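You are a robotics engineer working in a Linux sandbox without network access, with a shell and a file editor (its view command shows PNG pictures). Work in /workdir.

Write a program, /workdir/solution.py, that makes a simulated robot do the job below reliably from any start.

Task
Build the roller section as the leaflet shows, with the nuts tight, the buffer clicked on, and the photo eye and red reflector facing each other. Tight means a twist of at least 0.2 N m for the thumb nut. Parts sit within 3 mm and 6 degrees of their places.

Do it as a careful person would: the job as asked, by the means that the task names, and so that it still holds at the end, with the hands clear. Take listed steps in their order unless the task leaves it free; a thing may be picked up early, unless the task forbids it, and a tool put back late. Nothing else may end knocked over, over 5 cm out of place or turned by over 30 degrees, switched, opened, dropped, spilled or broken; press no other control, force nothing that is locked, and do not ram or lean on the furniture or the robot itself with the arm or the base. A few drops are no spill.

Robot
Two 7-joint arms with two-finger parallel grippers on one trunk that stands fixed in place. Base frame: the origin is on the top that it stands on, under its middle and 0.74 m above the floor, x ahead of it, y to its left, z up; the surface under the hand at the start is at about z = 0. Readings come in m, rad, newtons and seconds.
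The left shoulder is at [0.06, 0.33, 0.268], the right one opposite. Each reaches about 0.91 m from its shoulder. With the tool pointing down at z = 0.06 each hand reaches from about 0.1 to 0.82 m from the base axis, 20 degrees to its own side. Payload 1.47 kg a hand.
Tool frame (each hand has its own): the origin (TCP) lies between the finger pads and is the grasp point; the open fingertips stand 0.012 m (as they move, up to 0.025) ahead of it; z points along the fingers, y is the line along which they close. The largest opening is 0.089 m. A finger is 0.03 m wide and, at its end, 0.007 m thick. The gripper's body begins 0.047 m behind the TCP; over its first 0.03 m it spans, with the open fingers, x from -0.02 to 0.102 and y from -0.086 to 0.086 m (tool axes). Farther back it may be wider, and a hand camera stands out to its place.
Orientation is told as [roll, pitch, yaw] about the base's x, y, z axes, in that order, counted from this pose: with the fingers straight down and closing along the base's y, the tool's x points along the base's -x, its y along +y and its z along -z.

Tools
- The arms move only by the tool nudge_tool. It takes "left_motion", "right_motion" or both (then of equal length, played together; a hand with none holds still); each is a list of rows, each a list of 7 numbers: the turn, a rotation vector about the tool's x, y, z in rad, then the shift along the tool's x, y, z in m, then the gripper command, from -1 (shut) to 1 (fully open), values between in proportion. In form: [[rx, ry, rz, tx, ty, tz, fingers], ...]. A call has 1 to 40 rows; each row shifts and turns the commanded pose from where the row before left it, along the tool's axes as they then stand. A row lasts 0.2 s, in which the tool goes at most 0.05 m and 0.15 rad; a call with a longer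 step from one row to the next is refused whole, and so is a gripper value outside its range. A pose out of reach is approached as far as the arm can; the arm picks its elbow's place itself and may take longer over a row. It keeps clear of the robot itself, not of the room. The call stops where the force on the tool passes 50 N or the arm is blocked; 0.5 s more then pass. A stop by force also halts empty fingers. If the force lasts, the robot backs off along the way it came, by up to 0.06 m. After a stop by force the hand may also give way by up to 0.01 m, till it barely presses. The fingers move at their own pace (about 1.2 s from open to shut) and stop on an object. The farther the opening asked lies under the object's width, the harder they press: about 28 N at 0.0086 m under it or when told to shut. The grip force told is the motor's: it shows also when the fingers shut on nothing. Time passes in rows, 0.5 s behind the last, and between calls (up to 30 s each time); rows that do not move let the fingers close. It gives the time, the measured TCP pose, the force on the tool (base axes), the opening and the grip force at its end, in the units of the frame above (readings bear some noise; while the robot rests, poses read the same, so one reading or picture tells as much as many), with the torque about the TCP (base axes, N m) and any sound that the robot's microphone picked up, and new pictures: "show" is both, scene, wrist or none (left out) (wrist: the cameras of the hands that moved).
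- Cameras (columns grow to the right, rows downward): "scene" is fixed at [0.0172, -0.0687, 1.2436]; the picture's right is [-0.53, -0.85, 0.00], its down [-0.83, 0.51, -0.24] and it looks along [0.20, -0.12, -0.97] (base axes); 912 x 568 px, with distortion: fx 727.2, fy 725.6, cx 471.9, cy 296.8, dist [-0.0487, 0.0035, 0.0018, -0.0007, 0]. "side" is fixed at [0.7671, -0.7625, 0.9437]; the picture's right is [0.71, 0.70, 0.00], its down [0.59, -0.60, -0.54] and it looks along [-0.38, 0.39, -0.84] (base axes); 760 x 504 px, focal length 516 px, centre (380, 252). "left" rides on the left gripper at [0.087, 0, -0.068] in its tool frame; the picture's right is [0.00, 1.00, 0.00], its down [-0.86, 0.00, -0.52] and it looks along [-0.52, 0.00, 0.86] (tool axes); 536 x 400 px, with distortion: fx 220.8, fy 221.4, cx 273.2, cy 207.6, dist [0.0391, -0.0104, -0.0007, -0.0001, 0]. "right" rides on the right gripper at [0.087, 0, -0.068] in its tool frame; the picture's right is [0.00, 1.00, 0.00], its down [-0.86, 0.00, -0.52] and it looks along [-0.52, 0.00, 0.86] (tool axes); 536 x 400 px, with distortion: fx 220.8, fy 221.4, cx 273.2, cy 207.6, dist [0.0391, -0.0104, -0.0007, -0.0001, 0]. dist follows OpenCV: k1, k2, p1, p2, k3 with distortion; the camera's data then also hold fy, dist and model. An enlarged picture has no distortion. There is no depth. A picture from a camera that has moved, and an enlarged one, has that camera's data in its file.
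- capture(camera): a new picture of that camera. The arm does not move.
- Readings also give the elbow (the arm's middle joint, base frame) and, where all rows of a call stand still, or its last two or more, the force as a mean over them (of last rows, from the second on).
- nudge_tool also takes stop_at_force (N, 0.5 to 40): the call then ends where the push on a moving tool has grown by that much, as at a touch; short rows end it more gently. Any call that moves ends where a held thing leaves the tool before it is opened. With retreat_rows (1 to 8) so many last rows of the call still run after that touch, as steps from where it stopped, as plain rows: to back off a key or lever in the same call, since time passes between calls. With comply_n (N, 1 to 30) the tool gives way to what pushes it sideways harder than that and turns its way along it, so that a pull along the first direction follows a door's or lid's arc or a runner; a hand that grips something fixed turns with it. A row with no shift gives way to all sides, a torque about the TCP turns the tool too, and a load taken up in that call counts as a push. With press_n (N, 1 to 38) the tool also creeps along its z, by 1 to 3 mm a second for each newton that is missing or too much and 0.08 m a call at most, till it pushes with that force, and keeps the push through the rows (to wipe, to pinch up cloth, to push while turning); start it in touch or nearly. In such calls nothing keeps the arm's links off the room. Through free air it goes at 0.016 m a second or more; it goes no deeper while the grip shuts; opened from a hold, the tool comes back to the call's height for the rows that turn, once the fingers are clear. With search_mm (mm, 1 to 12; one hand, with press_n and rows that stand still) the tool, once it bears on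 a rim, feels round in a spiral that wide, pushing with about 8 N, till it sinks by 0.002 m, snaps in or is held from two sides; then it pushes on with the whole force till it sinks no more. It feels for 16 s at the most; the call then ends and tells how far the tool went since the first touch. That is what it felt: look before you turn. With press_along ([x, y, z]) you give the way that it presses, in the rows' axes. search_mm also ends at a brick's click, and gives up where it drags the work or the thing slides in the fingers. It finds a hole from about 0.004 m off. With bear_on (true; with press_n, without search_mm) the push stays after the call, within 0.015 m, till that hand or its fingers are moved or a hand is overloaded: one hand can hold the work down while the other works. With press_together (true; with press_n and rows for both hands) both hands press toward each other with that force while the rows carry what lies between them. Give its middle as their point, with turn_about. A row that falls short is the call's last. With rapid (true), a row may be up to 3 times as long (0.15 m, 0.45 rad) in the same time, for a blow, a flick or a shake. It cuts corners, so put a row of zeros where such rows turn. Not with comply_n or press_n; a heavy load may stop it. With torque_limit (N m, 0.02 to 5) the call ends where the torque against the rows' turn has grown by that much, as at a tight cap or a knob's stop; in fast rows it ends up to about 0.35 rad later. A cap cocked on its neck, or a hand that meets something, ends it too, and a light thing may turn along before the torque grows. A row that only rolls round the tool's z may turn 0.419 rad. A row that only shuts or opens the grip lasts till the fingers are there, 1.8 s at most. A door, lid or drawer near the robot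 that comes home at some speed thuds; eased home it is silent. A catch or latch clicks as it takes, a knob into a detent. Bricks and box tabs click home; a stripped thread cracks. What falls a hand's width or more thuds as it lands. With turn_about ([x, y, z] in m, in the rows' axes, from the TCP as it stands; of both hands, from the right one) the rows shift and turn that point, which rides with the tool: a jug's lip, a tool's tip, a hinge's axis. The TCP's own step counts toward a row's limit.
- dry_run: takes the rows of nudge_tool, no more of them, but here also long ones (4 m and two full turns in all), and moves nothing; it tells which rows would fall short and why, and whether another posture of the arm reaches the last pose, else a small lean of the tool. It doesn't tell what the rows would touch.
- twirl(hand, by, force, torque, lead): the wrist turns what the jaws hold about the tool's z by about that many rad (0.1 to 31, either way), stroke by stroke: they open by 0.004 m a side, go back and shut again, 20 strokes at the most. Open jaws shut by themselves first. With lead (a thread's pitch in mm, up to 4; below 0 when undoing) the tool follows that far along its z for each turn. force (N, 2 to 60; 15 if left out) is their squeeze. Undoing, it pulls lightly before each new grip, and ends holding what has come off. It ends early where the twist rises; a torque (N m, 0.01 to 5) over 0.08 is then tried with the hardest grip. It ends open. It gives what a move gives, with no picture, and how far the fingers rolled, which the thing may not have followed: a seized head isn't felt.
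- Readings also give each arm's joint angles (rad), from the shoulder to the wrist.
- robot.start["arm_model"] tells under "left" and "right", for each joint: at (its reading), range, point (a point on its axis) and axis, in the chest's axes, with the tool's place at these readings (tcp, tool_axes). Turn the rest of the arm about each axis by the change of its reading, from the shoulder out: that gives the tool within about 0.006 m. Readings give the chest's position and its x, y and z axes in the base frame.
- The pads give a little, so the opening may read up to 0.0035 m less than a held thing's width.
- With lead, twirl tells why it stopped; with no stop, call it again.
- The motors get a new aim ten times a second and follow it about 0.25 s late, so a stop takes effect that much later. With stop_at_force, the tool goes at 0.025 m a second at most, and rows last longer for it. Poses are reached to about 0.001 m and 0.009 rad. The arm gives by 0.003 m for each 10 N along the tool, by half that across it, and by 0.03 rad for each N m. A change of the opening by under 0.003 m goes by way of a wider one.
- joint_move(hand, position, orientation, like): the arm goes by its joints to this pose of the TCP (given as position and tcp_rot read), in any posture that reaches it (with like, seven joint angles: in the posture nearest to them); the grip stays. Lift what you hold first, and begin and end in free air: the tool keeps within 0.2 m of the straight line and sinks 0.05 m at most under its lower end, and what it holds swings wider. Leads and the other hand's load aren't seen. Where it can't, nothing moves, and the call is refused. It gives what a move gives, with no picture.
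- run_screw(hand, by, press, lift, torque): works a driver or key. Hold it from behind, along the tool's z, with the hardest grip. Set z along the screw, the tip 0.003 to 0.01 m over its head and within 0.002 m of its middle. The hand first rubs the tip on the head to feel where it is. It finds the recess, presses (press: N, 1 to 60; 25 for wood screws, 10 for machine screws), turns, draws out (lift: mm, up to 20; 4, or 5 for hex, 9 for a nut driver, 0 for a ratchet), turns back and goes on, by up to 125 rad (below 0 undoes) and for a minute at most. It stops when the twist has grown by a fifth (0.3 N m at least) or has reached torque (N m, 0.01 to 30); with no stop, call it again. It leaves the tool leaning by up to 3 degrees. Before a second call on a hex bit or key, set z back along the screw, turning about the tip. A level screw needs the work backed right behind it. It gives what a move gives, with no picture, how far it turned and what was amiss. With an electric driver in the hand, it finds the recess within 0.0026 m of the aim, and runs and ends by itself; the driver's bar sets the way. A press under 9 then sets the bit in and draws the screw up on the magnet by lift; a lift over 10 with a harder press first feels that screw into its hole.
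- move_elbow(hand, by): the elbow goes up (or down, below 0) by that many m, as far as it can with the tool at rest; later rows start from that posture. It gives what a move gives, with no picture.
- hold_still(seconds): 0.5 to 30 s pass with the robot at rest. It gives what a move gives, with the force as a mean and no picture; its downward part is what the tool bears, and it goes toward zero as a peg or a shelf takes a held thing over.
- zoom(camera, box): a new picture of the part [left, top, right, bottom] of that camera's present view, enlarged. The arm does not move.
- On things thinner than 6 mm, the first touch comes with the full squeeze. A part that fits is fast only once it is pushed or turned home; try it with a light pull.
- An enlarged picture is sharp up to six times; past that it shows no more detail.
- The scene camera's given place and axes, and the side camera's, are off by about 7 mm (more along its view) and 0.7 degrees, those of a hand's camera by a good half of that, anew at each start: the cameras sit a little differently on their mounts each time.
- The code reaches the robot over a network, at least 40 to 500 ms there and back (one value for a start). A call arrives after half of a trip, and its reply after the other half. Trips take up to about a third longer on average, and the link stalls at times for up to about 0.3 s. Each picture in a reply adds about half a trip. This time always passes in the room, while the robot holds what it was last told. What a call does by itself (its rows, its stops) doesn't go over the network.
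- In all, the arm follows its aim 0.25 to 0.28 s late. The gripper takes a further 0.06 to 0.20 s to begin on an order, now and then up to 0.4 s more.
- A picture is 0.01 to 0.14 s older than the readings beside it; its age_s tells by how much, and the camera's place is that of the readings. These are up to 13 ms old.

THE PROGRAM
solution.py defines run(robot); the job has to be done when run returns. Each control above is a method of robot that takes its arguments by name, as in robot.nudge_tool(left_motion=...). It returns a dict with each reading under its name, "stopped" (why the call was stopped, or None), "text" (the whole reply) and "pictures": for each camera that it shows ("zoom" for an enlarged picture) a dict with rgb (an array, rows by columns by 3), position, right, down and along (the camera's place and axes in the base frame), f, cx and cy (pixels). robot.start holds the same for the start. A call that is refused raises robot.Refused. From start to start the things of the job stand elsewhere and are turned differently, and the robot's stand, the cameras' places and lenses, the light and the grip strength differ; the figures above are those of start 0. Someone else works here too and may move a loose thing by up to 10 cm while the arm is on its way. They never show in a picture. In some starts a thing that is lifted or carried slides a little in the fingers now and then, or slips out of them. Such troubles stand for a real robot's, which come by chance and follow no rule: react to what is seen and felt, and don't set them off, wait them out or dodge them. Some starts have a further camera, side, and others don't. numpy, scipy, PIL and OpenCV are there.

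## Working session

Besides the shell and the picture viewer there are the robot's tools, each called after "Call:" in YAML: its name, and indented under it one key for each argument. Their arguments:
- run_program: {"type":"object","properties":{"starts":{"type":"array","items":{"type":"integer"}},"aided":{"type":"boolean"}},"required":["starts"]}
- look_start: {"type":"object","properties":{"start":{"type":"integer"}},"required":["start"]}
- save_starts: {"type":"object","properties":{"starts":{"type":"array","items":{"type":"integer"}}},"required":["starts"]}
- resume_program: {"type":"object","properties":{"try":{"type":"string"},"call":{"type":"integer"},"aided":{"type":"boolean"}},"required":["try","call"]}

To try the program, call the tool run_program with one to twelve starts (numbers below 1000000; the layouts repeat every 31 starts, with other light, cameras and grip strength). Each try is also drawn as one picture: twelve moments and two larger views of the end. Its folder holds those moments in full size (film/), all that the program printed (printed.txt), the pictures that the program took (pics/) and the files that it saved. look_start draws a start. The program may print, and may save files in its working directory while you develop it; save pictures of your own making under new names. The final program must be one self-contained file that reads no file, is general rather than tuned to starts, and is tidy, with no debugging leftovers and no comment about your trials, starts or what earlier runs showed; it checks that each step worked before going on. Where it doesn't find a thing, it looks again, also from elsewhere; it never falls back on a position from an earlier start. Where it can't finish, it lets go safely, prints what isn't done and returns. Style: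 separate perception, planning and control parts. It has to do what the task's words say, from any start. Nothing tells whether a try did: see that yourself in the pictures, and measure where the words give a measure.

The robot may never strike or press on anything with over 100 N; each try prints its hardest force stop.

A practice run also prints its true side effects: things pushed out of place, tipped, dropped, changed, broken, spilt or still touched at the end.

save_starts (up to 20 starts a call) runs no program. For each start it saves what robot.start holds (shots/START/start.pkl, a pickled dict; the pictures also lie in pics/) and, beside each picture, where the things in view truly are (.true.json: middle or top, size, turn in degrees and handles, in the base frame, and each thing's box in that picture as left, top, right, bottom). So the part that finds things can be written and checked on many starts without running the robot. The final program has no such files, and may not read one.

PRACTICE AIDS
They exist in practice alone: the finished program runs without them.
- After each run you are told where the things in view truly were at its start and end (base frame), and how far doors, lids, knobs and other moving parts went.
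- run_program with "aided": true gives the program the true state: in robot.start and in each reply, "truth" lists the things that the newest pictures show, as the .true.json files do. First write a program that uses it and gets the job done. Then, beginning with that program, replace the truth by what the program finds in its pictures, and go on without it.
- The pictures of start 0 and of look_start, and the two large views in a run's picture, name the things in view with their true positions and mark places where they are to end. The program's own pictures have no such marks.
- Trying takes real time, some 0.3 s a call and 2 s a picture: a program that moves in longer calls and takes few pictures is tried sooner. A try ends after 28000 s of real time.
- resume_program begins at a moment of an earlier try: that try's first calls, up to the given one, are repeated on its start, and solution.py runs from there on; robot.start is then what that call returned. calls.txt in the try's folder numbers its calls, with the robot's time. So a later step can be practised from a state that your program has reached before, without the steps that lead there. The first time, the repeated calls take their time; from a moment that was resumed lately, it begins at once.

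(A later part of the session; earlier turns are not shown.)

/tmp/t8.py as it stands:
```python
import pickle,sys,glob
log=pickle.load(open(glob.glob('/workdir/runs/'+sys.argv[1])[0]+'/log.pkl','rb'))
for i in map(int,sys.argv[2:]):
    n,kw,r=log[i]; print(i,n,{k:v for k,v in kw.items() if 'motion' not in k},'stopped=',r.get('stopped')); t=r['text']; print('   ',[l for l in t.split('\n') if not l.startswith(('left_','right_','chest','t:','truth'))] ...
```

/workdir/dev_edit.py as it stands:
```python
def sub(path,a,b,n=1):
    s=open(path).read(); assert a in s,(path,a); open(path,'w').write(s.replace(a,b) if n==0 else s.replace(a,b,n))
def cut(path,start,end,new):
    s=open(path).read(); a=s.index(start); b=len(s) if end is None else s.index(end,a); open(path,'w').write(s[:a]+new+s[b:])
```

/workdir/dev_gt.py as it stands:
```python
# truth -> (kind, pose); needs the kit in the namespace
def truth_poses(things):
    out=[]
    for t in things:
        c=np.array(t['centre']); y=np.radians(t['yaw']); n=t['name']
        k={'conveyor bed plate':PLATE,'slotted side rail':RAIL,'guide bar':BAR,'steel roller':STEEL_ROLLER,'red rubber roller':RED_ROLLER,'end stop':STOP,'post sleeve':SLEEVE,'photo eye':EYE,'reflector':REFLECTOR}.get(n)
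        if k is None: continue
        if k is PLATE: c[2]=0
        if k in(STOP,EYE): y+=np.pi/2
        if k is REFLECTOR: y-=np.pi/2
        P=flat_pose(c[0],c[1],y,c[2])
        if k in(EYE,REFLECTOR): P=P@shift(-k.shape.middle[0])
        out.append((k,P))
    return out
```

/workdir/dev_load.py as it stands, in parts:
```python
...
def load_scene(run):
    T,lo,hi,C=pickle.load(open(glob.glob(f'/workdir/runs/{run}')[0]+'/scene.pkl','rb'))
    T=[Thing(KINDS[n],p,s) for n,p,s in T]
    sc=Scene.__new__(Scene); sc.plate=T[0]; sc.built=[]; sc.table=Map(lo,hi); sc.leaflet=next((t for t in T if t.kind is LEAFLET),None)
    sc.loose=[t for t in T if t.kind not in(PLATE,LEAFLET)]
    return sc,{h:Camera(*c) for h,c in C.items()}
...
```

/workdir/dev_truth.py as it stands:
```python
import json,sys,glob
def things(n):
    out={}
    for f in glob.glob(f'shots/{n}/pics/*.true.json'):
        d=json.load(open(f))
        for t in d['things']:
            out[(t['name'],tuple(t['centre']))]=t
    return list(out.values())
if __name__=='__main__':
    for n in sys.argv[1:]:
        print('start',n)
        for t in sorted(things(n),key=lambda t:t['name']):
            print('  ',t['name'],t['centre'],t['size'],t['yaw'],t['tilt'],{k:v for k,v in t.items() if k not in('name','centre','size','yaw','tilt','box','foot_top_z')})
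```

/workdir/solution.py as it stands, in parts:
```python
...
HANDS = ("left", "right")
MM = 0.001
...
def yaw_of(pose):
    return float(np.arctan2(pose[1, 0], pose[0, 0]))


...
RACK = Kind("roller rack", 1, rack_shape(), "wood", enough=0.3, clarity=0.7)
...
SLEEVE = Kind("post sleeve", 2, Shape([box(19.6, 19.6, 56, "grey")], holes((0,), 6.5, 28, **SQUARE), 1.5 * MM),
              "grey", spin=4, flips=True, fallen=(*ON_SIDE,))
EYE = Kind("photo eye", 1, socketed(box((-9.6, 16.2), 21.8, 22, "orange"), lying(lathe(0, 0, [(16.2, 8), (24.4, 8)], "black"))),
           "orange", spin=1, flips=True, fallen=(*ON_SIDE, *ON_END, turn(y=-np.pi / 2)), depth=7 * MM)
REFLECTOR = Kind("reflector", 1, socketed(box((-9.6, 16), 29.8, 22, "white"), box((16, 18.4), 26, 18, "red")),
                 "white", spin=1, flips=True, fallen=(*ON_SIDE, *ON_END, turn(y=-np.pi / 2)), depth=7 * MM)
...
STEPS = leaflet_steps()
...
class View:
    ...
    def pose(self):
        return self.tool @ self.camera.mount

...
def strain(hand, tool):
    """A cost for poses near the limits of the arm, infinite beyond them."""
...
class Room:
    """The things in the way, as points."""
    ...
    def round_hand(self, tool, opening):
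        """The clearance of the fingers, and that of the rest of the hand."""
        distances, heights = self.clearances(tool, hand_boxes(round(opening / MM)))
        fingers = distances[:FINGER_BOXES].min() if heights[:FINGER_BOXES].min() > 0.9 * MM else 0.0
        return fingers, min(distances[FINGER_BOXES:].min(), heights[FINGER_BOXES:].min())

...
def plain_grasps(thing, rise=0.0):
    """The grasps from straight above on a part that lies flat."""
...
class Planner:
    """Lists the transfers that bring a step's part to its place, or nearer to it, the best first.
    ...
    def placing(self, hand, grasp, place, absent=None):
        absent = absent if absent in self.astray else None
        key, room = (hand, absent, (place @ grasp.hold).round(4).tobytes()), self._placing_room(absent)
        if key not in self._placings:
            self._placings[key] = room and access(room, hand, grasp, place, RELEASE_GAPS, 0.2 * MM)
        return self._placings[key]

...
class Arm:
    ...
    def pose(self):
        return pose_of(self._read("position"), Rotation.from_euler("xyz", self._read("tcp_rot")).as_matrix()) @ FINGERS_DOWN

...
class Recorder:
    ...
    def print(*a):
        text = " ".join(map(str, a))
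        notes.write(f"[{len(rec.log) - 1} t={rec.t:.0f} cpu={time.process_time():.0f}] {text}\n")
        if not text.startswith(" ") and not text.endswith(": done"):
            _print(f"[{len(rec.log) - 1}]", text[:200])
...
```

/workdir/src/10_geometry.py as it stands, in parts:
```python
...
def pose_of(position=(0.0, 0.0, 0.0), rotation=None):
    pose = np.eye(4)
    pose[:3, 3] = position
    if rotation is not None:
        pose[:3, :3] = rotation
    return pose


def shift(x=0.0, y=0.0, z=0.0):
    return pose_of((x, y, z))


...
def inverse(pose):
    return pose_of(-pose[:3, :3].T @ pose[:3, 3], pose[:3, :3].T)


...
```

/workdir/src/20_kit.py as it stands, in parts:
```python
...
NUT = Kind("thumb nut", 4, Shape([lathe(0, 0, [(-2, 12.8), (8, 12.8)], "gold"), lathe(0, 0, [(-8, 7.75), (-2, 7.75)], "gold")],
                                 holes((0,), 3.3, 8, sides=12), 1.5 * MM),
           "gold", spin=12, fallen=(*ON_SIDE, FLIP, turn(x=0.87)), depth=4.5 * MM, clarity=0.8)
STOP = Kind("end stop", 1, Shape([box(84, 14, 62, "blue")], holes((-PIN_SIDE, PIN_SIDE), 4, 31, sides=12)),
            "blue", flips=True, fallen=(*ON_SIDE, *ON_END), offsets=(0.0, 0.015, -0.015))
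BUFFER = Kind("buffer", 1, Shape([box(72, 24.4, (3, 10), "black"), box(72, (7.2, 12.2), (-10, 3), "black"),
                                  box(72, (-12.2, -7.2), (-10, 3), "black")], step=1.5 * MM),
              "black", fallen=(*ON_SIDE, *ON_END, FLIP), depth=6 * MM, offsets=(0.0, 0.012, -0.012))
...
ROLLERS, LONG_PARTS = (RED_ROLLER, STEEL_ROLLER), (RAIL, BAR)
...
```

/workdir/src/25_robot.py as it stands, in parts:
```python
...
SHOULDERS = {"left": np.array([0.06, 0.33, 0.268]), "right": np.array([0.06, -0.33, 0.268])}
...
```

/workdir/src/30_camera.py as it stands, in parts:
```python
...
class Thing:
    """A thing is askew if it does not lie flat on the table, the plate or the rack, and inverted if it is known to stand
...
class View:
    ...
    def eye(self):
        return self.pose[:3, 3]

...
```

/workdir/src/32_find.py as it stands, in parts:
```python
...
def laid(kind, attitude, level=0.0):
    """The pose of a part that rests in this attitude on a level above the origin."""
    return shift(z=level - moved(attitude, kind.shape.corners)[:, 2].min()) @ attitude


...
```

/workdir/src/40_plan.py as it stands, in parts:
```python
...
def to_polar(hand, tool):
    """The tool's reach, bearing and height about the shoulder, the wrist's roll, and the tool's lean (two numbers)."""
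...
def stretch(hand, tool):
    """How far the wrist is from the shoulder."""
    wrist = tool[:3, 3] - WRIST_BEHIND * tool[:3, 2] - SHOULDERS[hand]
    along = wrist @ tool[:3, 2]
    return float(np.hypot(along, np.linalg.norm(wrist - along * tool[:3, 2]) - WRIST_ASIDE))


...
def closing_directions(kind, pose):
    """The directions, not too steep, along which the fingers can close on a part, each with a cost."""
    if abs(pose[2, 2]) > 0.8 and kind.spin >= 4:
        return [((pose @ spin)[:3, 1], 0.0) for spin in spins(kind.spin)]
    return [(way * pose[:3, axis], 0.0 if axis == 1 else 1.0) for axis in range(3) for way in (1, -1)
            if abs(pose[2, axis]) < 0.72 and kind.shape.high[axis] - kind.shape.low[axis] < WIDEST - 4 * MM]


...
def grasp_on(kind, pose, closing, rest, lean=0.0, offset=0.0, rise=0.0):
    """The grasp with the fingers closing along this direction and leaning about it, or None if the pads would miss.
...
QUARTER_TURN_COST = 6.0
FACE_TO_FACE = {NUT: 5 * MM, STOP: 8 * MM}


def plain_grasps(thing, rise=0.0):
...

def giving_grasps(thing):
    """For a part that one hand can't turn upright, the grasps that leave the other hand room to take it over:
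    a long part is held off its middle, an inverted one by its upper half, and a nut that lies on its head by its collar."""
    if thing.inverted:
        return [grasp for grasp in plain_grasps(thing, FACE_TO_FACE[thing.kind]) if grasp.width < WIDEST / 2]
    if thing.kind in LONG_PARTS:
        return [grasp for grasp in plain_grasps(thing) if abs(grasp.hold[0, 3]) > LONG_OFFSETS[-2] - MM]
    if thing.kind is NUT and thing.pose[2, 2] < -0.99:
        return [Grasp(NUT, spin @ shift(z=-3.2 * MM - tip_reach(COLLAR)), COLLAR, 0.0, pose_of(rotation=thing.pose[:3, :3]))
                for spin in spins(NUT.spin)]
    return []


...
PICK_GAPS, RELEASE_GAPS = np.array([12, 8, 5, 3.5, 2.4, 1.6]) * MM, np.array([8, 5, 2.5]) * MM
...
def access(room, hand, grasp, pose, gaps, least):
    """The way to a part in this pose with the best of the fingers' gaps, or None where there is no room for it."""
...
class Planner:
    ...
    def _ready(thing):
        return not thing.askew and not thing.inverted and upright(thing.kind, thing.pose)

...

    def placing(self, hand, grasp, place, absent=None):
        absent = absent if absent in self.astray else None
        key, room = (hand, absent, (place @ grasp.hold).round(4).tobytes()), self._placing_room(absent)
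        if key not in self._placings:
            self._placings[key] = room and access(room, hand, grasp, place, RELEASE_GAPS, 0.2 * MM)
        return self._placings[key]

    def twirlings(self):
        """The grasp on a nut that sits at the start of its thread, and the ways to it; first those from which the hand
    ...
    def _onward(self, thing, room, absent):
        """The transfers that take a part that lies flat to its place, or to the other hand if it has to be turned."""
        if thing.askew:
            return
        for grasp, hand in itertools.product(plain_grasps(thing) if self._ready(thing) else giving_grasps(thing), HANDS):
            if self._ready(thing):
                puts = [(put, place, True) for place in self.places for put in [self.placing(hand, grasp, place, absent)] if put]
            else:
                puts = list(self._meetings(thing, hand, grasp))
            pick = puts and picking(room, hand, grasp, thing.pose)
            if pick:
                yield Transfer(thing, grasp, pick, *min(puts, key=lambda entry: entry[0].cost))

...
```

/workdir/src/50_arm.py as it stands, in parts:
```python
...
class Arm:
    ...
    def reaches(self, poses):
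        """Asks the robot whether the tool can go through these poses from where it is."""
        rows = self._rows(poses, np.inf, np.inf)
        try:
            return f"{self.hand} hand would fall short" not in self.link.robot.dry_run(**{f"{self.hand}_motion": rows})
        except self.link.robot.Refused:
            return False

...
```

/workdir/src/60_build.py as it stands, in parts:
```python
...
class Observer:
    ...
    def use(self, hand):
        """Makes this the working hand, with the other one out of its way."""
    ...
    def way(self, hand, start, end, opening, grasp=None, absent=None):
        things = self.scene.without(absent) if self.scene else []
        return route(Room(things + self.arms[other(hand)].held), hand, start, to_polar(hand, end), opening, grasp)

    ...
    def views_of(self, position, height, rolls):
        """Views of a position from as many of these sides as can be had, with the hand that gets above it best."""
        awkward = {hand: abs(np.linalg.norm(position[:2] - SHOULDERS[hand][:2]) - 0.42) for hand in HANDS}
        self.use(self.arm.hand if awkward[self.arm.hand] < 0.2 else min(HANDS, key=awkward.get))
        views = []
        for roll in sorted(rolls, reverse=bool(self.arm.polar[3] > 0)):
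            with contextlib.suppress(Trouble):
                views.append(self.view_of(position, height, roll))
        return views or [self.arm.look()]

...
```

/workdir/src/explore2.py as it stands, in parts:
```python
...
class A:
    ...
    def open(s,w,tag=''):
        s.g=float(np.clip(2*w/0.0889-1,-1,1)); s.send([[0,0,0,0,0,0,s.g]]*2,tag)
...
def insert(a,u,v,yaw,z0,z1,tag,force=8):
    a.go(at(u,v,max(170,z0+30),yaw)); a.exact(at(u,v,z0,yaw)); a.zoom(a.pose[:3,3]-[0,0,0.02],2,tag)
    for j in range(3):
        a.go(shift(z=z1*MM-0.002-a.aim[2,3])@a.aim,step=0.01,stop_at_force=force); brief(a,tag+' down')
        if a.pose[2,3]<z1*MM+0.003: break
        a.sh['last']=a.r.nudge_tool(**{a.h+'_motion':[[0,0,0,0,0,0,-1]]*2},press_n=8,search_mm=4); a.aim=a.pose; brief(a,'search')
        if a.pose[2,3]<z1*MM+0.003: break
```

```bash
cd /workdir; ls -l --time-style=full-iso runs/021_*/notes.txt runs/021_start31/solution.py | awk '{print $7,$9}'; cat > /tmp/p1.py <<'E'
from dev_load import *
sc,cams=load_scene('021_start31')
print('plate',sc.plate.pose[:3,3],np.degrees(yaw_of(sc.plate.pose)),'leaflet',sc.leaflet.pose[:3,3],np.degrees(yaw_of(sc.leaflet.pose)),sc.leaflet.score)
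sc.built=list(STEPS[:16]); sc.loose=[t for t in sc.loose if t.kind in (SLEEVE,EYE,REFLECTOR,RACK)]
for k in (16,17,18,19):
    step=STEPS[k]; P=Planner(sc,step,'right')
    print(step.name,P.places[0][:3,3])
    for t in P.parts[:1]:
        for g in plain_grasps(t):
            for pl in P.places:
                for h in HANDS:
                    tool=pl@g.hold; r=P.room.round_hand(tool,g.width+5*MM); r0=Room([x for x in sc.things if x is not sc.leaflet]).round_hand(tool,g.width+5*MM)
                    if strain(h,tool)<np.inf: print('  ',h,round(np.degrees(yaw_of(tool))),'z',round(tool[2,3]*1000),'strain %.1f'%strain(h,tool),np.array(r)*1000,np.array(r0)*1000,bool(P.placing(h,g,pl)))
            break
    sc.built.append(step)
E
./py /tmp/p1.py
```

```text
08:51:15.677705882 runs/021_start31/notes.txt
07:59:54.299035966 runs/021_start31/solution.py
08:35:21.653673002 runs/021_start32/notes.txt
08:37:36.561677652 runs/021_start33/notes.txt
08:42:18.169687357 runs/021_start34/notes.txt
08:47:54.905698963 runs/021_start35/notes.txt
08:38:43.173679948 runs/021_start36/notes.txt
08:42:57.557688715 runs/021_start37/notes.txt
08:45:44.341694463 runs/021_start38/notes.txt
plate [ 0.43 -0.23 -0.  ] -90.77161057478584 leaflet [ 0.58 -0.18 -0.  ] -0.8672505859382621 0.801914086146018
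post sleeve 1 [ 0.53 -0.26  0.04]
   right 89 z 63 strain 0.1 [0.   9.44] [0.   9.44] False
   right -91 z 63 strain 0.2 [0.   9.44] [0.   9.44] False
   right -1 z 63 strain 0.0 [5.   3.46] [5.   9.44] False
post sleeve 2 [ 0.33 -0.26  0.04]
   right 89 z 63 strain 0.1 [0.   9.44] [0.   9.44] False
   left 179 z 63 strain 0.6 [5.   9.44] [5.   9.44] True
   left -91 z 63 strain 0.4 [0.   9.44] [0.   9.44] False
   right -91 z 63 strain 0.2 [0.   9.44] [0.   9.44] False
   left -1 z 63 strain 0.5 [5.   9.44] [5.   9.44] True
   right -1 z 63 strain 0.0 [5.   9.44] [5.   9.44] True
photo eye [ 0.33 -0.26  0.08]
   right 89 z 94 strain 0.1 [ 4.99 30.  ] [ 4.99 30.  ] True
reflector [ 0.53 -0.26  0.08]
   right -91 z 95 strain 0.2 [ 4.86 30.  ] [ 4.86 30.  ] True
```

```bash
cd /workdir; cat dev_plan.py | head -50; ls runs | awk -F_ '{print $1}' | uniq -c | tr '\n' ' '; cat > /tmp/p2.py <<'E'
from dev_load import *
seen={}
for f in sorted(glob.glob('runs/*/scene.pkl')):
    run=f.split('/')[1]; s=int(run.split('start')[1])%31
    try: sc,_=load_scene(run)
    except Exception as e: continue
    if sc.leaflet is None: print(run,'no leaflet'); continue
    rel=inverse(sc.plate.pose)@sc.leaflet.pose
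    seen[s]=(run,np.round(sc.plate.pose[:2,3],3),round(np.degrees(yaw_of(sc.plate.pose))),np.round(sc.leaflet.pose[:2,3],3),round(np.degrees(yaw_of(sc.leaflet.pose))),np.round(rel[:2,3]*1000))
for s in sorted(seen): print(s,*seen[s])
E
./py /tmp/p2.py
```

```text
exec(open('dev_load.py').read())
PARK={h:np.array([0.5,OUTWARD[h]*np.radians(85),SURVEY_HEIGHT,0,0,0]) for h in HANDS}
def sim_step(sc,step,hand,polar,verbose=False):
    s=''
    for _ in range(7):
        t1=time.time(); ok=False
        for k,tr in enumerate(itertools.islice(Planner(sc,step,hand).transfers(),40)):
            h=tr.pick.hand
            going=route(Room(sc.things),h,polar[h],to_polar(h,tr.pick.hover),tr.pick.opening)
            carrying=going and route(Room(sc.without(tr.thing)),h,to_polar(h,tr.pick.hover),to_polar(h,tr.put.hover),tr.grasp.width,tr.grasp)
            if carrying: ok=True; break
        if not ok: sc.built.append(step); return s+'NONE',hand
        hand=h; polar[h]=to_polar(h,tr.put.hover); sc.loose.remove(tr.thing)
        lean=np.degrees(np.arccos(min(1,-tr.pick.tool[2,2])))
        s+=f'{h[0]}{tr.cost:.1f}'+(f'#{k}' if k else '')+(f'/{lean:.0f}deg' if lean>1 else '')
        if verbose: print(step.name,h,'cost %.1f+%.1f+%.1f'%(tr.grasp.cost,tr.pick.cost,tr.put.cost),'at',tr.thing.pose[:2,3],'open',round(tr.pick.opening*1e3),round(tr.put.opening*1e3),'to',tr.target[:2,3],tr.final,'rows',len(going),len(carrying),'%.1fs'%(time.time()-t1))
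        if tr.final: sc.built.append(step); return s,hand
        target=tr.target
        if tr.taking:
            g,take=tr.taking; s+='=H'; hand=take.hand; polar[h]=PARK[h]
            going=route(Room(sc.things+[Thing(g.kind,tr.target)]),hand,PARK[hand],to_polar(hand,take.hover),take.opening)
            if not going: s+='(no way)'
            found=None
            for put,target in itertools.islice(Planner(sc,step,hand).set_downs(hand,g),12):
                if route(Room(sc.things),hand,to_polar(hand,take.tool),to_polar(hand,put.hover),g.width,g): found=put; break
            if not found: sc.built.append(step); return s+'NOSPOT',hand
            polar[hand]=to_polar(hand,put.hover)
        s+='>'; sc.loose.append(Thing(tr.thing.kind,plainest(tr.thing.kind,target)))
    sc.built.append(step); return s+'LOOP',hand
def simulate(run,verbose=False):
    sc,_=load_scene(run); hand='right'; out=[]; t0=time.time(); polar=dict(PARK)
    for step in STEPS:
        if not any(t.kind is step.kind for t in sc.loose): out.append(f'{step.name.split()[1][:4]}:MISSING'); sc.built.append(step); continue
        s,hand=sim_step(sc,step,hand,polar,verbose)
        if step.kind is NUT: s+='(%d)'%len(Planner(sc,step,hand).twirlings()[1])
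        out.append(f'{step.kind.name.split()[-1][:3]}:{s}')
    print(run,' '.join(out),'%.0fs'%(time.time()-t0),flush=True)
if __name__=='__main__':
    for run in sys.argv[1:]: simulate(run,len(sys.argv)==2)
      1 003       1 004       1 005       1 006       1 007       1 008       1 009       1 010       1 011       1 012       8 013       3 014       4 015       6 016      12 017       8 018       8 019       4 020       8 021 0 021_start31 [ 0.43 -0.23] -91 [ 0.58 -0.18] -1 [-57. 144.]
1 021_start32 [ 0.43 -0.01] -93 [ 0.56 -0.01] -1 [ -8. 138.]
2 021_start33 [0.42 0.2 ] -90 [0.58 0.16] -1 [ 39. 153.]
3 021_start34 [0.45 0.08] -90 [0.59 0.1 ] 1 [-16. 135.]
4 021_start35 [0.45 0.02] -89 [0.59 0.03] 1 [ -6. 141.]
5 021_start36 [ 0.42 -0.05] -84 [ 0.57 -0.01] -1 [-24. 154.]
6 021_start37 [0.45 0.11] -89 [0.58 0.1 ] 0 [ 16. 135.]
7 021_start38 [0.42 0.12] -88 [0.57 0.05] -1 [ 73. 143.]
8 018_start8 [ 0.44 -0.04] -89 [ 0.58 -0.03] -3 [ -7. 143.]
9 016_start9 [ 0.43 -0.02] -92 [0.58 0.02] -1 [-49. 150.]
10 016_start10 [ 0.44 -0.09] -90 [ 0.57 -0.13] 0 [ 35. 130.]
11 016_start11 [ 0.45 -0.02] -89 [0.59 0.03] 0 [-52. 142.]
13 018_start13 [ 0.44 -0.  ] -87 [0.59 0.03] 0 [-20. 146.]
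14 018_start14 [0.45 0.08] -90 [0.59 0.08] -1 [ -2. 140.]
15 018_start15 [ 0.43 -0.23] -93 [ 0.58 -0.17] -3 [-74. 148.]
16 018_start16 [ 0.44 -0.03] -91 [ 0.59 -0.08] 0 [ 46. 151.]
18 018_start18 [ 0.4  -0.03] -89 [ 0.56 -0.02] -4 [  0. 161.]
21 019_start21 [ 0.45 -0.1 ] -88 [ 0.58 -0.1 ] 0 [  9. 135.]
22 019_start22 [ 0.44 -0.22] -89 [ 0.58 -0.23] -1 [ 14. 137.]
23 019_start23 [ 0.44 -0.19] -94 [ 0.58 -0.21] -1 [  6. 141.]
24 019_start24 [0.44 0.01] 90 [0.58 0.02] 0 [   4. -142.]
25 019_start25 [0.45 0.02] -89 [ 0.59 -0.04] 0 [ 61. 135.]
26 019_start26 [ 0.44 -0.06] -92 [ 0.58 -0.04] 2 [-26. 141.]
27 019_start27 [0.38 0.22] -95 [0.54 0.24] -1 [-34. 153.]
28 019_start28 [ 0.45 -0.06] -87 [0.59 0.02] 0 [-71. 147.]
29 020_start29 [ 0.44 -0.21] -91 [ 0.58 -0.21] 3 [ -2. 142.]
30 020_start30 [ 0.41 -0.13] 89 [ 0.58 -0.15] 4 [ -16. -168.]
```

```bash
cd /workdir; cat > /tmp/p3.py <<'E'
from dev_load import *
seen={}
for f in sorted(glob.glob('runs/*/scene.pkl')):
    run=f.split('/')[1]; seen[int(run.split('start')[1])%31]=run
for s in sorted(seen):
    try: sc,_=load_scene(seen[s])
    except Exception: continue
    out=[]; sc.loose=[]
    for k,step in enumerate(STEPS):
        sc.built=list(STEPS[:k]); P=Planner(sc,step,'right')
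        t=Thing(step.kind,laid(step.kind,np.eye(4)))
        if step.kind in ROLLERS and k!=7: continue
        ways=[(g.cost+w.cost,h,w) for g in plain_grasps(t) for pl in P.places for h in HANDS for w in [P.placing(h,g,pl)] if w]
        if not ways: out.append(f'{k}:NONE'); continue
        c,h,w=min(ways,key=lambda e:e[0])
        if c>2.5 or step.kind is SLEEVE: out.append(f'{k}:{h[0]}{c:.1f}/roll{to_polar(h,w.tool)[3]:.1f}/b{P.room.round_hand(w.tool,w.opening)[1]*1000:.0f}/s{stretch(h,w.tool):.2f}')
    print(s,np.round(sc.plate.pose[:2,3],2),' '.join(out),flush=True)
E
./py /tmp/p3.py; grep -h "sleeve" runs/019_start22/notes.txt runs/019_start23/notes.txt | cut -c1-150
```

```text
0 [ 0.43 -0.23] 7:r2.7/roll-0.0/b25/s0.30 16:NONE 17:r0.8/roll-0.3/b15/s0.21
1 [ 0.43 -0.01] 7:r2.8/roll-0.6/b25/s0.35 16:l1.9/roll-2.5/b15/s0.52 17:r0.9/roll-0.9/b15/s0.33
2 [0.42 0.2 ] 7:l2.8/roll0.6/b25/s0.36 16:l1.3/roll0.3/b12/s0.42 17:l0.8/roll0.5/b15/s0.24
3 [0.45 0.08] 7:r2.8/roll-0.7/b25/s0.43 16:r1.8/roll2.5/b15/s0.55 17:l0.9/roll0.8/b15/s0.33
4 [0.45 0.02] 7:r2.8/roll-0.6/b25/s0.39 16:l1.9/roll-2.5/b15/s0.52 17:r0.9/roll-0.8/b15/s0.36
5 [ 0.42 -0.05] 7:r2.7/roll-0.4/b25/s0.34 16:l1.5/roll-2.3/b15/s0.53 17:r0.8/roll-0.6/b15/s0.29
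6 [0.45 0.11] 7:l2.8/roll0.7/b25/s0.43 16:r2.0/roll2.5/b15/s0.57 17:l0.9/roll0.7/b15/s0.31
7 [0.42 0.12] 7:l2.8/roll0.7/b25/s0.40 16:r1.7/roll2.4/b15/s0.55 17:l0.9/roll0.8/b15/s0.29
8 [ 0.44 -0.04] 7:r2.7/roll-0.5/b25/s0.35 16:l1.7/roll-2.4/b15/s0.54 17:r0.9/roll-0.7/b15/s0.31
9 [ 0.43 -0.02] 7:r2.8/roll-0.5/b25/s0.35 16:r1.7/roll-0.6/b9/s0.47 17:r0.9/roll-0.8/b15/s0.32
10 [ 0.44 -0.09] 7:r2.7/roll-0.3/b25/s0.33 16:l2.1/roll-2.4/b15/s0.58 17:r0.8/roll-0.6/b15/s0.28
11 [ 0.45 -0.02] 7:r2.7/roll-0.5/b25/s0.37 16:l1.7/roll-2.5/b15/s0.54 17:r0.9/roll-0.7/b15/s0.33
13 [ 0.44 -0.  ] 7:r2.7/roll-0.5/b25/s0.38 16:l1.7/roll-2.5/b15/s0.52 17:r0.9/roll-0.8/b15/s0.34
14 [0.45 0.08] 7:r2.8/roll-0.7/b25/s0.42 16:r1.8/roll2.5/b15/s0.54 17:l0.9/roll0.8/b15/s0.33
15 [ 0.43 -0.23] 7:r2.7/roll-0.1/b25/s0.29 16:r2.0/roll-0.2/b7/s0.40 17:r0.8/roll-0.3/b15/s0.21
16 [ 0.44 -0.03] 7:r2.8/roll-0.5/b25/s0.36 16:r1.6/roll-0.5/b10/s0.47 17:r0.9/roll-0.8/b15/s0.32
18 [ 0.4  -0.03] 7:r2.8/roll-0.5/b25/s0.32 16:r0.8/roll-0.5/b15/s0.44 17:r0.9/roll-0.8/b15/s0.29
21 [ 0.45 -0.1 ] 7:r2.7/roll-0.3/b25/s0.34 16:l2.1/roll-2.4/b15/s0.59 17:r0.8/roll-0.6/b15/s0.28
22 [ 0.44 -0.22] 7:r2.7/roll-0.0/b25/s0.31 16:NONE 17:r0.8/roll-0.3/b15/s0.23
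23 [ 0.44 -0.19] 7:r2.7/roll-0.2/b25/s0.30 16:NONE 17:r0.8/roll-0.5/b15/s0.23
24 [0.44 0.01] 7:l2.8/roll0.5/b25/s0.36 16:l0.9/roll0.8/b15/s0.33 17:r1.8/roll2.5/b15/s0.53
25 [0.45 0.02] 7:r2.8/roll-0.5/b25/s0.39 16:l1.9/roll-2.5/b15/s0.52 17:r0.9/roll-0.8/b15/s0.36
26 [ 0.44 -0.06] 7:r2.7/roll-0.5/b25/s0.34 16:l1.9/roll-2.5/b15/s0.56 17:r0.9/roll-0.7/b15/s0.30
27 [0.38 0.22] 7:l2.8/roll0.5/b25/s0.30 16:l0.9/roll0.3/b14/s0.37 17:r0.9/roll-1.3/b15/s0.50
28 [ 0.45 -0.06] 7:r2.7/roll-0.4/b25/s0.35 16:l1.8/roll-2.4/b15/s0.56 17:r0.8/roll-0.6/b15/s0.30
29 [ 0.44 -0.21] 7:r2.7/roll-0.1/b25/s0.31 16:NONE 17:r0.8/roll-0.3/b15/s0.23
30 [ 0.41 -0.13] 7:r2.8/roll-0.7/b25/s0.39 16:r0.9/roll-0.7/b15/s0.27 17:r0.8/roll-0.5/b15/s0.43
[61 t=158 cpu=40] a post sleeve is no longer where it was
[79 t=223 cpu=85]   found post sleeve [(0.81, False, [227.0, -127.0, 28.0], [0.0, 0.0, 1.0]), (0.9, False, [227.0, -127.0, 28.0], [0.0, -0.0, 1.0])]
[221 t=608 cpu=127] Giving up: there is no room to lay the side rail down. Not done: side rail 2, steel roller in slot 1, steel roller in slot 2, stee
[1674 t=4204 cpu=692] Giving up: buffer could not be built in. Not done: buffer, post sleeve 1, post sleeve 2, photo eye, reflector
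```

```bash
cd /workdir; python3 /tmp/t8.py 021_start31 518 520 522 526 530 | cut -c1-700; ./tr 021_start31 517 518 q | cut -c1-260
```

```text
518 nudge_tool {} stopped= None
    ['left hand out of reach, approached as far as the arm can: row 36 (row 36: the arm would meet the other arm; short by 0.007 m and 0.017 rad)', "left joints allow a turn about the tool's z of: [2.094, -4.538]"] ['stopped', 'text', 't', 'left hand out of reach, approached as far as the arm can', "left joints allow a turn about the tool's z of", 'truth', 'pictures']
520 nudge_tool {} stopped= None
    ['left hand out of reach, approached as far as the arm can: row 1 (row 1: the arm would meet the other arm; short by 0.006 m and 0.122 rad)', "left joints allow a turn about the tool's z of: [2.269, -4.363]"] ['stopped', 'text', 't', 'left hand out of reach, approached as far as the arm can', "left joints allow a turn about the tool's z of", 'truth', 'pictures']
522 nudge_tool {} stopped= None
    ['left hand out of reach, approached as far as the arm can: row 1 (row 1: the arm would meet the other arm; short by 0.033 m and 0.052 rad)', "left joints allow a turn about the tool's z of: [2.269, -4.363]"] ['stopped', 'text', 't', 'left hand out of reach, approached as far as the arm can', "left joints allow a turn about the tool's z of", 'truth', 'pictures']
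526 nudge_tool {} stopped= None
    ["left joints allow a turn about the tool's z of: [2.269, -4.363]"] ['stopped', 'text', 't', "left joints allow a turn about the tool's z of", 'truth', 'pictures']
530 nudge_tool {} stopped= None
    ["left joints allow a turn about the tool's z of: [2.967, -3.142]"] ['stopped', 'text', 't', "left joints allow a turn about the tool's z of", 'truth', 'pictures']
517 nudge r 25r d[617.0 405.1 0.0] g40  -> t1672 [101.9 -829.5 358.5] [0.000 0.002 1.656] F[0.2 -0.1 1.2] T[-0.01 -0.01 0.00] o39.8 q[-1.08 0.09 -0.44 1.57 0.04 1.49 -0.03]
518 nudge l 38r d[897.4 1010.6 174.9] g42  -> t1680 [281.4 -216.5 187.3] [-0.003 0.000 0.560] F[1.3 0.4 -0.2] T[0.01 -0.03 -0.04] o42.1 q[0.60 0.55 0.75 1.57 -0.40 1.18 -1.15]
```

```bash
cd /workdir; for s in 31 32 33 34 35 36 37 38; do echo "== $s"; grep -E "seat buffer|in hand buffer|picked buffer|buffer:|picked end stop|seat end stop" runs/021_start$s/notes.txt | cut -c1-140; done
```

```text
== 31
[474 t=1552 cpu=156]  picked end stop right final cost 0.1 lean 0 at [0.34  0.222 0.031] width 14.0
[480 t=1562 cpu=157]   seat end stop 0.2 0.2 aside 1.1 [ 1.  -0.1] 
[496 t=1584 cpu=158]  picked buffer right final cost 1.9 lean 0 at [0.144 0.168 0.01 ] width 24.8
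[498 t=1588 cpu=158]   in hand buffer 0.64 0.5 -0.9 2.2
[507 t=1603 cpu=161]   seat buffer -0.1 -0.1 aside 0.3 [ 0.  -0.1] snap
[510 t=1606 cpu=162] buffer: done
== 32
[518 t=1605 cpu=176]  picked end stop left final cost 0.7 lean 0 at [0.253 0.461 0.031] width 13.8
[524 t=1616 cpu=177]   seat end stop -0.2 -0.2 aside 0.5 [ 0.4 -0.2] 
[536 t=1637 cpu=179]  picked buffer left final cost 0.4 lean 0 at [0.649 0.297 0.01 ] width 24.8
[538 t=1643 cpu=179]   in hand buffer 0.7 0.3 -0.4 2.0
[543 t=1652 cpu=182]   seat buffer 0.1 0.1 aside 1.4 [0.2 1.4] snap
[546 t=1655 cpu=182] buffer: done
== 33
[494 t=1609 cpu=176]  picked end stop left final cost 0.2 lean 0 at [0.228 0.645 0.031] width 13.9
[500 t=1620 cpu=177]   seat end stop -0.1 -0.1 aside 1.2 [-0.8  0.5] 
[512 t=1640 cpu=178]  picked buffer left final cost 0.1 lean 0 at [0.33 0.63 0.01] width 24.8
[514 t=1644 cpu=179]   in hand buffer 0.64 0.2 -2.1 2.1
[518 t=1652 cpu=181]   seat buffer -0.1 -0.1 aside 0.7 [0.3 0.5] snap
[521 t=1655 cpu=182] buffer: done
== 34
[634 t=1878 cpu=270]  picked end stop left final cost 0.2 lean 0 at [0.26  0.53  0.031] width 13.9
[640 t=1889 cpu=270]   seat end stop 0.0 0.0 aside 0.9 [-0.4  0.6] 
[653 t=1911 cpu=273]  picked buffer left final cost 0.2 lean 0 at [0.442 0.574 0.01 ] width 25.0
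[655 t=1916 cpu=273]   in hand buffer 0.7 0.1 -0.8 1.7
[662 t=1927 cpu=276]   seat buffer 0.0 0.0 aside 1.1 [-0.1  1. ] snap
[665 t=1931 cpu=276] buffer: done
== 35
[465 t=1577 cpu=151]  picked end stop left final cost 0.1 lean 0 at [0.31  0.429 0.031] width 13.8
[472 t=1589 cpu=151]   seat end stop 0.0 0.0 aside 0.8 [-0.2  0.6] 
[486 t=1612 cpu=153]  picked buffer left final cost 3.8 lean 0 at [0.592 0.287 0.01 ] width 71.8
[488 t=1618 cpu=153]   in hand buffer 0.81 -1.7 1.1 -1.3
[505 t=1660 cpu=156]   seat buffer 8.1 8.3 aside 9.5 [-0.2  9.4] 
[507 t=1662 cpu=157]   in hand buffer 0.81 -1.7 1.1 -1.3
[521 t=1697 cpu=157]   seat buffer 8.3 7.6 aside 14.2 [ 0.4 14.3] 
[523 t=1699 cpu=157]   in hand buffer 0.82 -1.7 1.1 -1.3
[536 t=1732 cpu=157]   seat buffer 7.9 8.2 aside 5.9 [1.6 5.7] 
[546 t=1762 cpu=157]   seat buffer 7.6 8.0 aside 9.2 [-1.8  8.9] 
[548 t=1763 cpu=158]   in hand buffer 0.81 -1.8 1.2 -1.3
[561 t=1797 cpu=158]   seat buffer 8.2 8.0 aside 7.2 [-0.3  7.3] 
[563 t=1799 cpu=158]   in hand buffer 0.81 -1.7 1.1 -1.3
[579 t=1836 cpu=158]   seat buffer 8.1 8.2 aside 4.1 [-0.9 -3.6] 
[587 t=1863 cpu=159]   seat buffer 8.1 7.7 aside 5.0 [0.8 5. ] 
[599 t=1895 cpu=159]   seat buffer 7.5 8.3 aside 12.2 [-2.4 11.8] 
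[601 t=1897 cpu=159]   in hand buffer 0.82 -1.7 1.1 -1.3
[616 t=1933 cpu=159]   seat buffer 8.2 7.9 aside 4.1 [-1.5 -3.8] 
[626 t=1963 cpu=159]   seat buffer 8.4 8.1 aside 8.3 [-1.1 -8. ] 
[628 t=1964 cpu=159]   in hand buffer 0.69 -3.5 1.3 -8.7
[643 t=2000 cpu=160]   seat buffer 9.3 8.3 aside 5.0 [-0.1 -4.4] 
[651 t=2028 cpu=160]   seat buffer 7.8 7.6 aside 8.2 [-5.4 -3.8] 
[653 t=2029 cpu=160]   in hand buffer 0.8 1.8 -2.0 4.1
[663 t=2059 cpu=160]   seat buffer 8.9 7.8 aside 9.2 [-1.6 -7.3] 
[664 t=2060 cpu=160] buffer: the buffer does not go into its place
[692 t=2134 cpu=179]  picked buffer left final cost 0.2 lean 0 at [0.258 0.564 0.01 ] width 24.9
[694 t=2140 cpu=179]   in hand buffer 0.75 0.6 -1.8 2.2
[700 t=2148 cpu=179]   seat buffer 0.0 0.0 aside 0.4 [-0.4 -0.1] snap
[703 t=2151 cpu=179] buffer: done
== 36
[488 t=1607 cpu=173]  picked end stop left detour cost 2.9 lean 15 at [0.247 0.414 0.031] width 13.9
[516 t=1665 cpu=181]  picked end stop left final cost 0.7 lean 0 at [0.561 0.52  0.031] width 13.8
[524 t=1679 cpu=182]   seat end stop -0.1 -0.1 aside 0.6 [ 0.6 -0.3] 
[536 t=1700 cpu=183]  picked buffer left final cost 0.7 lean 0 at [0.443 0.444 0.01 ] width 24.9
[538 t=1704 cpu=183]   in hand buffer 0.68 0.3 -0.9 2.1
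[541 t=1711 cpu=186]   seat buffer -0.1 -0.1 aside 0.7 [0.2 0.6] snap
[544 t=1715 cpu=187] buffer: done
== 37
[531 t=1733 cpu=202]  picked end stop left detour cost 4.4 lean 28 at [0.13  0.484 0.031] width 14.1
[559 t=1796 cpu=213]  picked end stop left final cost 0.1 lean 0 at [ 0.221 -0.097  0.031] width 13.7
[582 t=1841 cpu=223]  picked end stop left final cost 0.1 lean 0 at [ 0.291 -0.097  0.031] width 13.9
[587 t=1848 cpu=223]   seat end stop -0.2 -0.2 aside 0.6 [-0.2  0.6] 
[600 t=1871 cpu=225]  picked buffer left final cost 0.1 lean 0 at [0.166 0.63  0.01 ] width 24.9
[602 t=1877 cpu=225]   in hand buffer 0.64 -0.3 -1.3 1.8
[605 t=1883 cpu=228]   seat buffer 0.0 0.0 aside 0.8 [0.4 0.7] snap
[608 t=1886 cpu=228] buffer: done
== 38
[545 t=1835 cpu=194]  picked end stop left final cost 0.2 lean 0 at [0.21  0.561 0.031] width 14.0
[554 t=1851 cpu=195]   seat end stop 0.1 0.1 aside 0.2 [ 0.1 -0.2] 
[583 t=1897 cpu=209]  picked buffer left detour cost 4.1 lean 28 at [0.138 0.229 0.01 ] width 72.0
[610 t=1972 cpu=231]  picked buffer left final cost 0.9 lean 0 at [ 0.139 -0.056  0.01 ] width 24.7
[612 t=1978 cpu=231]   in hand buffer 0.76 -0.4 -1.2 1.5
[616 t=1983 cpu=232]   seat buffer -0.1 -0.1 aside 1.0 [0.9 0.5] snap
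[619 t=1987 cpu=232] buffer: done
```

```bash
cd /workdir; cp -r src backup/src_021; cat > /tmp/e3.py <<'E'
import sys; sys.path.insert(0,'/workdir')
from dev_edit import *
P='/workdir/src/40_plan.py'; B='/workdir/src/60_build.py'
sub(P,'FACE_TO_FACE = {NUT: 5 * MM, STOP: 8 * MM}\n','FACE_TO_FACE = {NUT: 5 * MM, STOP: 8 * MM}\nLEANING_RISES = {SLEEVE: 13 * MM, EYE: 0.0, REFLECTOR: 0.0}\n')
sub(P,'def giving_grasps(thing):','''def final_grasps(thing):
    """The grasps by which an upright part can be built in. At a post the hand may have to lean back, so that its camera
    clears the leaflet."""
    yield from plain_grasps(thing)
    kind, rest = thing.kind, pose_of(rotation=thing.pose[:3, :3])
    for closing, cost in closing_directions(kind, thing.pose) if kind in LEANING_RISES else ():
        grasp = grasp_on(kind, thing.pose, closing, rest, 0.2, 3 * MM, LEANING_RISES[kind])
        if grasp:
            yield replace(grasp, cost=cost + 1.5)


def giving_grasps(thing):''')
sub(P,'itertools.product(plain_grasps(thing) if self._ready(thing) else','itertools.product(final_grasps(thing) if self._ready(thing) else')
sub(P,'''            self._placings[key] = room and access(room, hand, grasp, place, RELEASE_GAPS, 0.2 * MM)
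''','''            way = room and access(room, hand, grasp, place, RELEASE_GAPS, 0.2 * MM)
            self._placings[key] = way if way and room.round_hand(way.tool, grasp.width + 2 * MM)[0] > 0 else None
''')
sub(P,'''    def placing(self, hand, grasp, place, absent=None):
''','''    def placing(self, hand, grasp, place, absent=None):
        """The way to a place, or None unless the fingers have room there both shut and open."""
''')
cut(B,'        awkward = {hand: abs(np.linalg.norm(position','        views = []\n        for roll in sorted','''        reaches = {hand: np.linalg.norm(position[:2] - SHOULDERS[hand][:2]) for hand in HANDS}
        nearest = min(HANDS, key=reaches.get)
        self.use(self.arm.hand if reaches[self.arm.hand] < 0.62 and reaches[nearest] > 0.3 else nearest)
''')
E
python3 /tmp/e3.py; cat > /tmp/p3.py <<'E'
from dev_load import *
seen={}
for f in sorted(glob.glob('runs/*/scene.pkl')):
    run=f.split('/')[1]; seen[int(run.split('start')[1])%31]=run
for s in sorted(seen):
    try: sc,_=load_scene(seen[s])
    except Exception: continue
    out=[]; sc.loose=[]; sc.leaflet.pose=shift(-float(sys.argv[1])*MM)@sc.leaflet.pose
    for k,step in enumerate(STEPS):
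        sc.built=list(STEPS[:k]); P=Planner(sc,step,'right')
        t=Thing(step.kind,laid(step.kind,np.eye(4)))
        if step.kind in ROLLERS and k!=7: continue
        ways=[(g.cost+w.cost,h,w,g) for g in final_grasps(t) for pl in P.places for h in HANDS for w in [P.placing(h,g,pl)] if w]
        if not ways: out.append(f'{k}:NONE'); continue
        c,h,w,g=min(ways,key=lambda e:e[0])
        if step.kind is NUT:
            sc.built=list(STEPS[:k+1])
            n=len(Planner(sc,step,'right').twirlings()[1])
            if n<4: out.append(f'{k}:twirl{n}')
        if step.kind is BUFFER and max(e[3].width for e in ways)>0.04: out.append('ENDS')
        if c>2.9 or w.tool[2,2]>-0.999: out.append(f'{k}:{h[0]}{c:.1f}/lean{np.degrees(np.arccos(-w.tool[2,2])):.0f}/roll{to_polar(h,w.tool)[3]:.1f}/fb{np.round(np.array(P.room.round_hand(w.tool,w.opening))*1000)}/up{w.back[2]:.2f}')
    print(s,np.round(sc.plate.pose[:2,3],2),' '.join(out),flush=True)
E
./py /tmp/p3.py 0 > /tmp/o0.txt & ./py /tmp/p3.py 18 > /tmp/o1.txt; wait; cat /tmp/o0.txt; echo; cat /tmp/o1.txt
```

```text
0 [ 0.43 -0.23] 16:r1.9/lean11/roll-0.2/fb[ 5. 17.]/up1.00
1 [ 0.43 -0.01] 
2 [0.42 0.2 ] 
3 [0.45 0.08] 
4 [0.45 0.02] 
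5 [ 0.42 -0.05] 
6 [0.45 0.11] 16:l2.0/lean11/roll0.5/fb[ 5. 17.]/up1.00
7 [0.42 0.12] 
8 [ 0.44 -0.04] 
9 [ 0.43 -0.02] 
10 [ 0.44 -0.09] 16:r2.0/lean11/roll-0.4/fb[ 5. 17.]/up1.00
11 [ 0.45 -0.02] 
13 [ 0.44 -0.  ] 
14 [0.45 0.08] 
15 [ 0.43 -0.23] 16:r1.9/lean11/roll-0.2/fb[ 5. 17.]/up1.00
16 [ 0.44 -0.03] 
18 [ 0.4  -0.03] 
21 [ 0.45 -0.1 ] 16:r2.0/lean11/roll-0.4/fb[ 5. 17.]/up1.00
22 [ 0.44 -0.22] 16:r1.9/lean11/roll-0.2/fb[ 5. 17.]/up1.00
23 [ 0.44 -0.19] 16:r2.0/lean11/roll-0.3/fb[ 5. 17.]/up1.00
24 [0.44 0.01] 
25 [0.45 0.02] 
26 [ 0.44 -0.06] 
27 [0.38 0.22] 
28 [ 0.45 -0.06] 
29 [ 0.44 -0.21] 16:r1.9/lean11/roll-0.2/fb[ 5. 17.]/up1.00
30 [ 0.41 -0.13] 

0 [ 0.43 -0.23] 16:r2.2/lean11/roll-0.2/fb[ 5. 15.]/up1.00
1 [ 0.43 -0.01] 
2 [0.42 0.2 ] 16:l2.0/lean11/roll0.3/fb[ 5. 17.]/up1.00
3 [0.45 0.08] 
4 [0.45 0.02] 
5 [ 0.42 -0.05] 
6 [0.45 0.11] 
7 [0.42 0.12] 
8 [ 0.44 -0.04] 
9 [ 0.43 -0.02] 
10 [ 0.44 -0.09] 
11 [ 0.45 -0.02] 
13 [ 0.44 -0.  ] 
14 [0.45 0.08] 
15 [ 0.43 -0.23] 16:r1.9/lean11/roll-0.2/fb[ 5. 17.]/up1.00
16 [ 0.44 -0.03] 
18 [ 0.4  -0.03] 
21 [ 0.45 -0.1 ] 
22 [ 0.44 -0.22] 16:r2.2/lean11/roll-0.2/fb[ 5. 16.]/up1.00
23 [ 0.44 -0.19] 16:r2.0/lean11/roll-0.3/fb[ 5. 17.]/up1.00
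24 [0.44 0.01] 
25 [0.45 0.02] 
26 [ 0.44 -0.06] 
27 [0.38 0.22] 
28 [ 0.45 -0.06] 
29 [ 0.44 -0.21] 16:r2.3/lean11/roll-0.2/fb[ 5. 15.]/up1.00
30 [ 0.41 -0.13] 
```

```bash
cd /workdir; R=$(python3 - <<'E'
import glob
seen={}
for f in sorted(glob.glob('runs/*/scene.pkl')):
    run=f.split('/')[1]; seen[int(run.split('start')[1])%31]=run
print(' '.join(seen[s] for s in sorted(seen)))
E
); A=$(echo $R | tr ' ' '\n' | awk 'NR%2==1'); B=$(echo $R | tr ' ' '\n' | awk 'NR%2==0'); (timeout 560 ./py dev_plan.py $A > /tmp/oa.txt 2>&1 &  timeout 560 ./py dev_plan.py $B > /tmp/ob.txt 2>&1; wait); cat /tmp/oa.txt /tmp/ob.txt | python3 -c "
import sys
for l in sys.stdin:
    w=l.split(); print(w[0],' '.join(x for x in w[1:-1] if '>' in x or 'NO' in x or 'LOOP' in x or 'MISS' in x or '#' in x or 'deg' in x or '(0)' in x),w[-1])"
```

```text
021_start31 rol:l0.2>r2.9 nut:r2.3/28deg>r0.1(10) nut:l2.0/15deg>r0.1(10) sle:r2.4/11deg ref:r6.1/11deg 17s
021_start33 rol:l1.1/15deg>l2.7 nut:r2.5/15deg>l0.1(10) nut:l2.2/15deg>l0.2(10) sle:r5.0/11deg eye:l3.4/28deg>l0.2 16s
021_start35 nut:r5.4/15deg>r0.1(20) nut:r6.5/15deg>r0.1(20) 16s
021_start37 sto:l5.5/15deg>l0.1 sle:l2.0/11deg 15s
018_start8 nut:r1.3/15deg>r0.1(19) sto:l3.2/15deg>l0.6 18s
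016_start10 sto:l1.4>r0.1 buf:l0.1>r0.1 sle:r2.2/11deg eye:r2.1/28deg>r0.1 ref:l6.1/11deg 17s
018_start13 sto:l3.1/15deg>l0.2 17s
018_start15 nut:l8.5/15deg>r0.1(9) nut:l1.0>r0.1(10) buf:l3.5/35deg>r0.8 17s
018_start18 rol:l9.4/28deg>l2.9 sle:l8.5/11deg 15s
019_start22 nut:l0.1>r0.1(10) buf:l0.1>r0.1 sle:r2.6/11deg sle:l8.4/11deg ref:r1.9/28deg>r0.3 16s
019_start24 sle:l2.0/11deg 13s
019_start26 rol:l1.5/15deg>l2.8 sle:r5.2/11deg 18s
019_start28 sle:r2.0/11deg 15s
020_start30  14s
021_start32 rol:l2.2/28deg>l2.8 16s
021_start34 rol:l6.3/15deg>l3.3 nut:r4.3/15deg>l0.1(10) nut:l2.4/28deg>l0.0(20) sle:l2.1/11deg eye:l5.7/11deg 17s
021_start36 sto:l2.9/15deg>l0.7 eye:r2.8/35deg>r0.1 ref:l1.9/28deg>l0.1 18s
021_start38 rol:l2.6/15deg>l2.8 nut:l6.8/15deg>l0.0(20) sle:l4.2/35deg>l0.9 eye:r3.0/15deg>r0.4 20s
016_start9 nut:r1.7/15deg>r0.1(20) 17s
016_start11 sto:l3.6/15deg>r0.1 14s
018_start14 rol:l1.1/15deg>l2.8 sle:l2.0/11deg 15s
018_start16 sle:l3.4/11deg 16s
019_start21 buf:l0.1>r0.1 sle:r3.0/11deg sle:l1.8/28deg>l0.9 18s
019_start23 rol:l3.1/28deg>r2.9 nut:l0.9>r0.1(10) nut:r1.3/15deg>r0.1(10) buf:l2.2>r1.4 sle:r2.6/11deg sle:r2.0/35deg>r0.8 15s
019_start25 eye:l4.0/28deg>l2.1 14s
019_start27 rol:l1.7/28deg>l2.8 nut:r2.6/15deg>l0.1(10) nut:l9.4/55deg>l0.0(20) sle:r5.7/11deg eye:r4.7/11deg ref:l2.2/28deg>l0.0 15s
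020_start29 nut:r1.1/15deg>r0.1(9) sle:r2.0/11deg eye:r2.7/28deg>r0.2 15s
```

```bash
cd /workdir; cat dev_watch.sh; ls -la /tmp/watch.txt; awk '$1>"07:59" && $1<"08:55"{ if(min==""||$3<min)min=$3; if($5>l)l=$5} END{print "min avail",min,"max load",l}' /tmp/watch.txt; grep -v avail /tmp/watch.txt | head; awk 'length>130{print FILENAME": "FNR": "length}' src/[0-9]*.py; grep -n 'print("  ' src/[0-9]*.py | cut -c1-80
```

```text
#!/bin/bash
# Logs memory; if it is about to run out, ends my own largest try process rather than letting the machine thrash.
while true; do
  if [ "$a" -lt 170 ]; then p=$(ps -u agent -o pid=,rss=,comm= --sort=-rss | awk '$3 ~ /python/ {print $1; exit}'); echo "KILLED $p" >> /tmp/watch.txt; kill "$p"; fi
  sleep 10
done
-rw-r--r-- 1 agent agent 60780 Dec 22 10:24 /tmp/watch.txt
min avail 1508 max load 6.23
src/20_kit.py: 179: 135
src/32_find.py: 32: 132
src/32_find.py: 109: 132
src/34_scene.py: 73: 180
src/34_scene.py: 112: 191
src/34_scene.py: 113: 131
src/34_scene.py: 128: 131
src/40_plan.py: 254: 136
src/50_arm.py: 162: 131
src/50_arm.py: 163: 144
src/60_build.py: 111: 132
src/60_build.py: 151: 176
src/60_build.py: 384: 227
src/34_scene.py:70:            print("  slid", thing.kind.name)
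src/34_scene.py:73:        print("  near", thing.kind.name, round(edge_support(p
src/34_scene.py:93:        print("  plate", round(now.score, 2), np.round((pose 
src/34_scene.py:112:        print("  verify", round(found.score, 2), np.round((i
src/34_scene.py:128:    print("  in hand", kind.name, round(best.score, 2), roun
src/50_arm.py:163:            print("  eased", np.round(force, 1), round(torque,
src/60_build.py:151:            print("  found", kind.name, [(round(t.score, 2),
src/60_build.py:375:                print("  firmer", kind.name, round((arm.pose
src/60_build.py:384:            print("  seat", kind.name, round(above / MM, 1),
src/60_build.py:437:            print("  twirl", angle, stopped, round((self.arm
```

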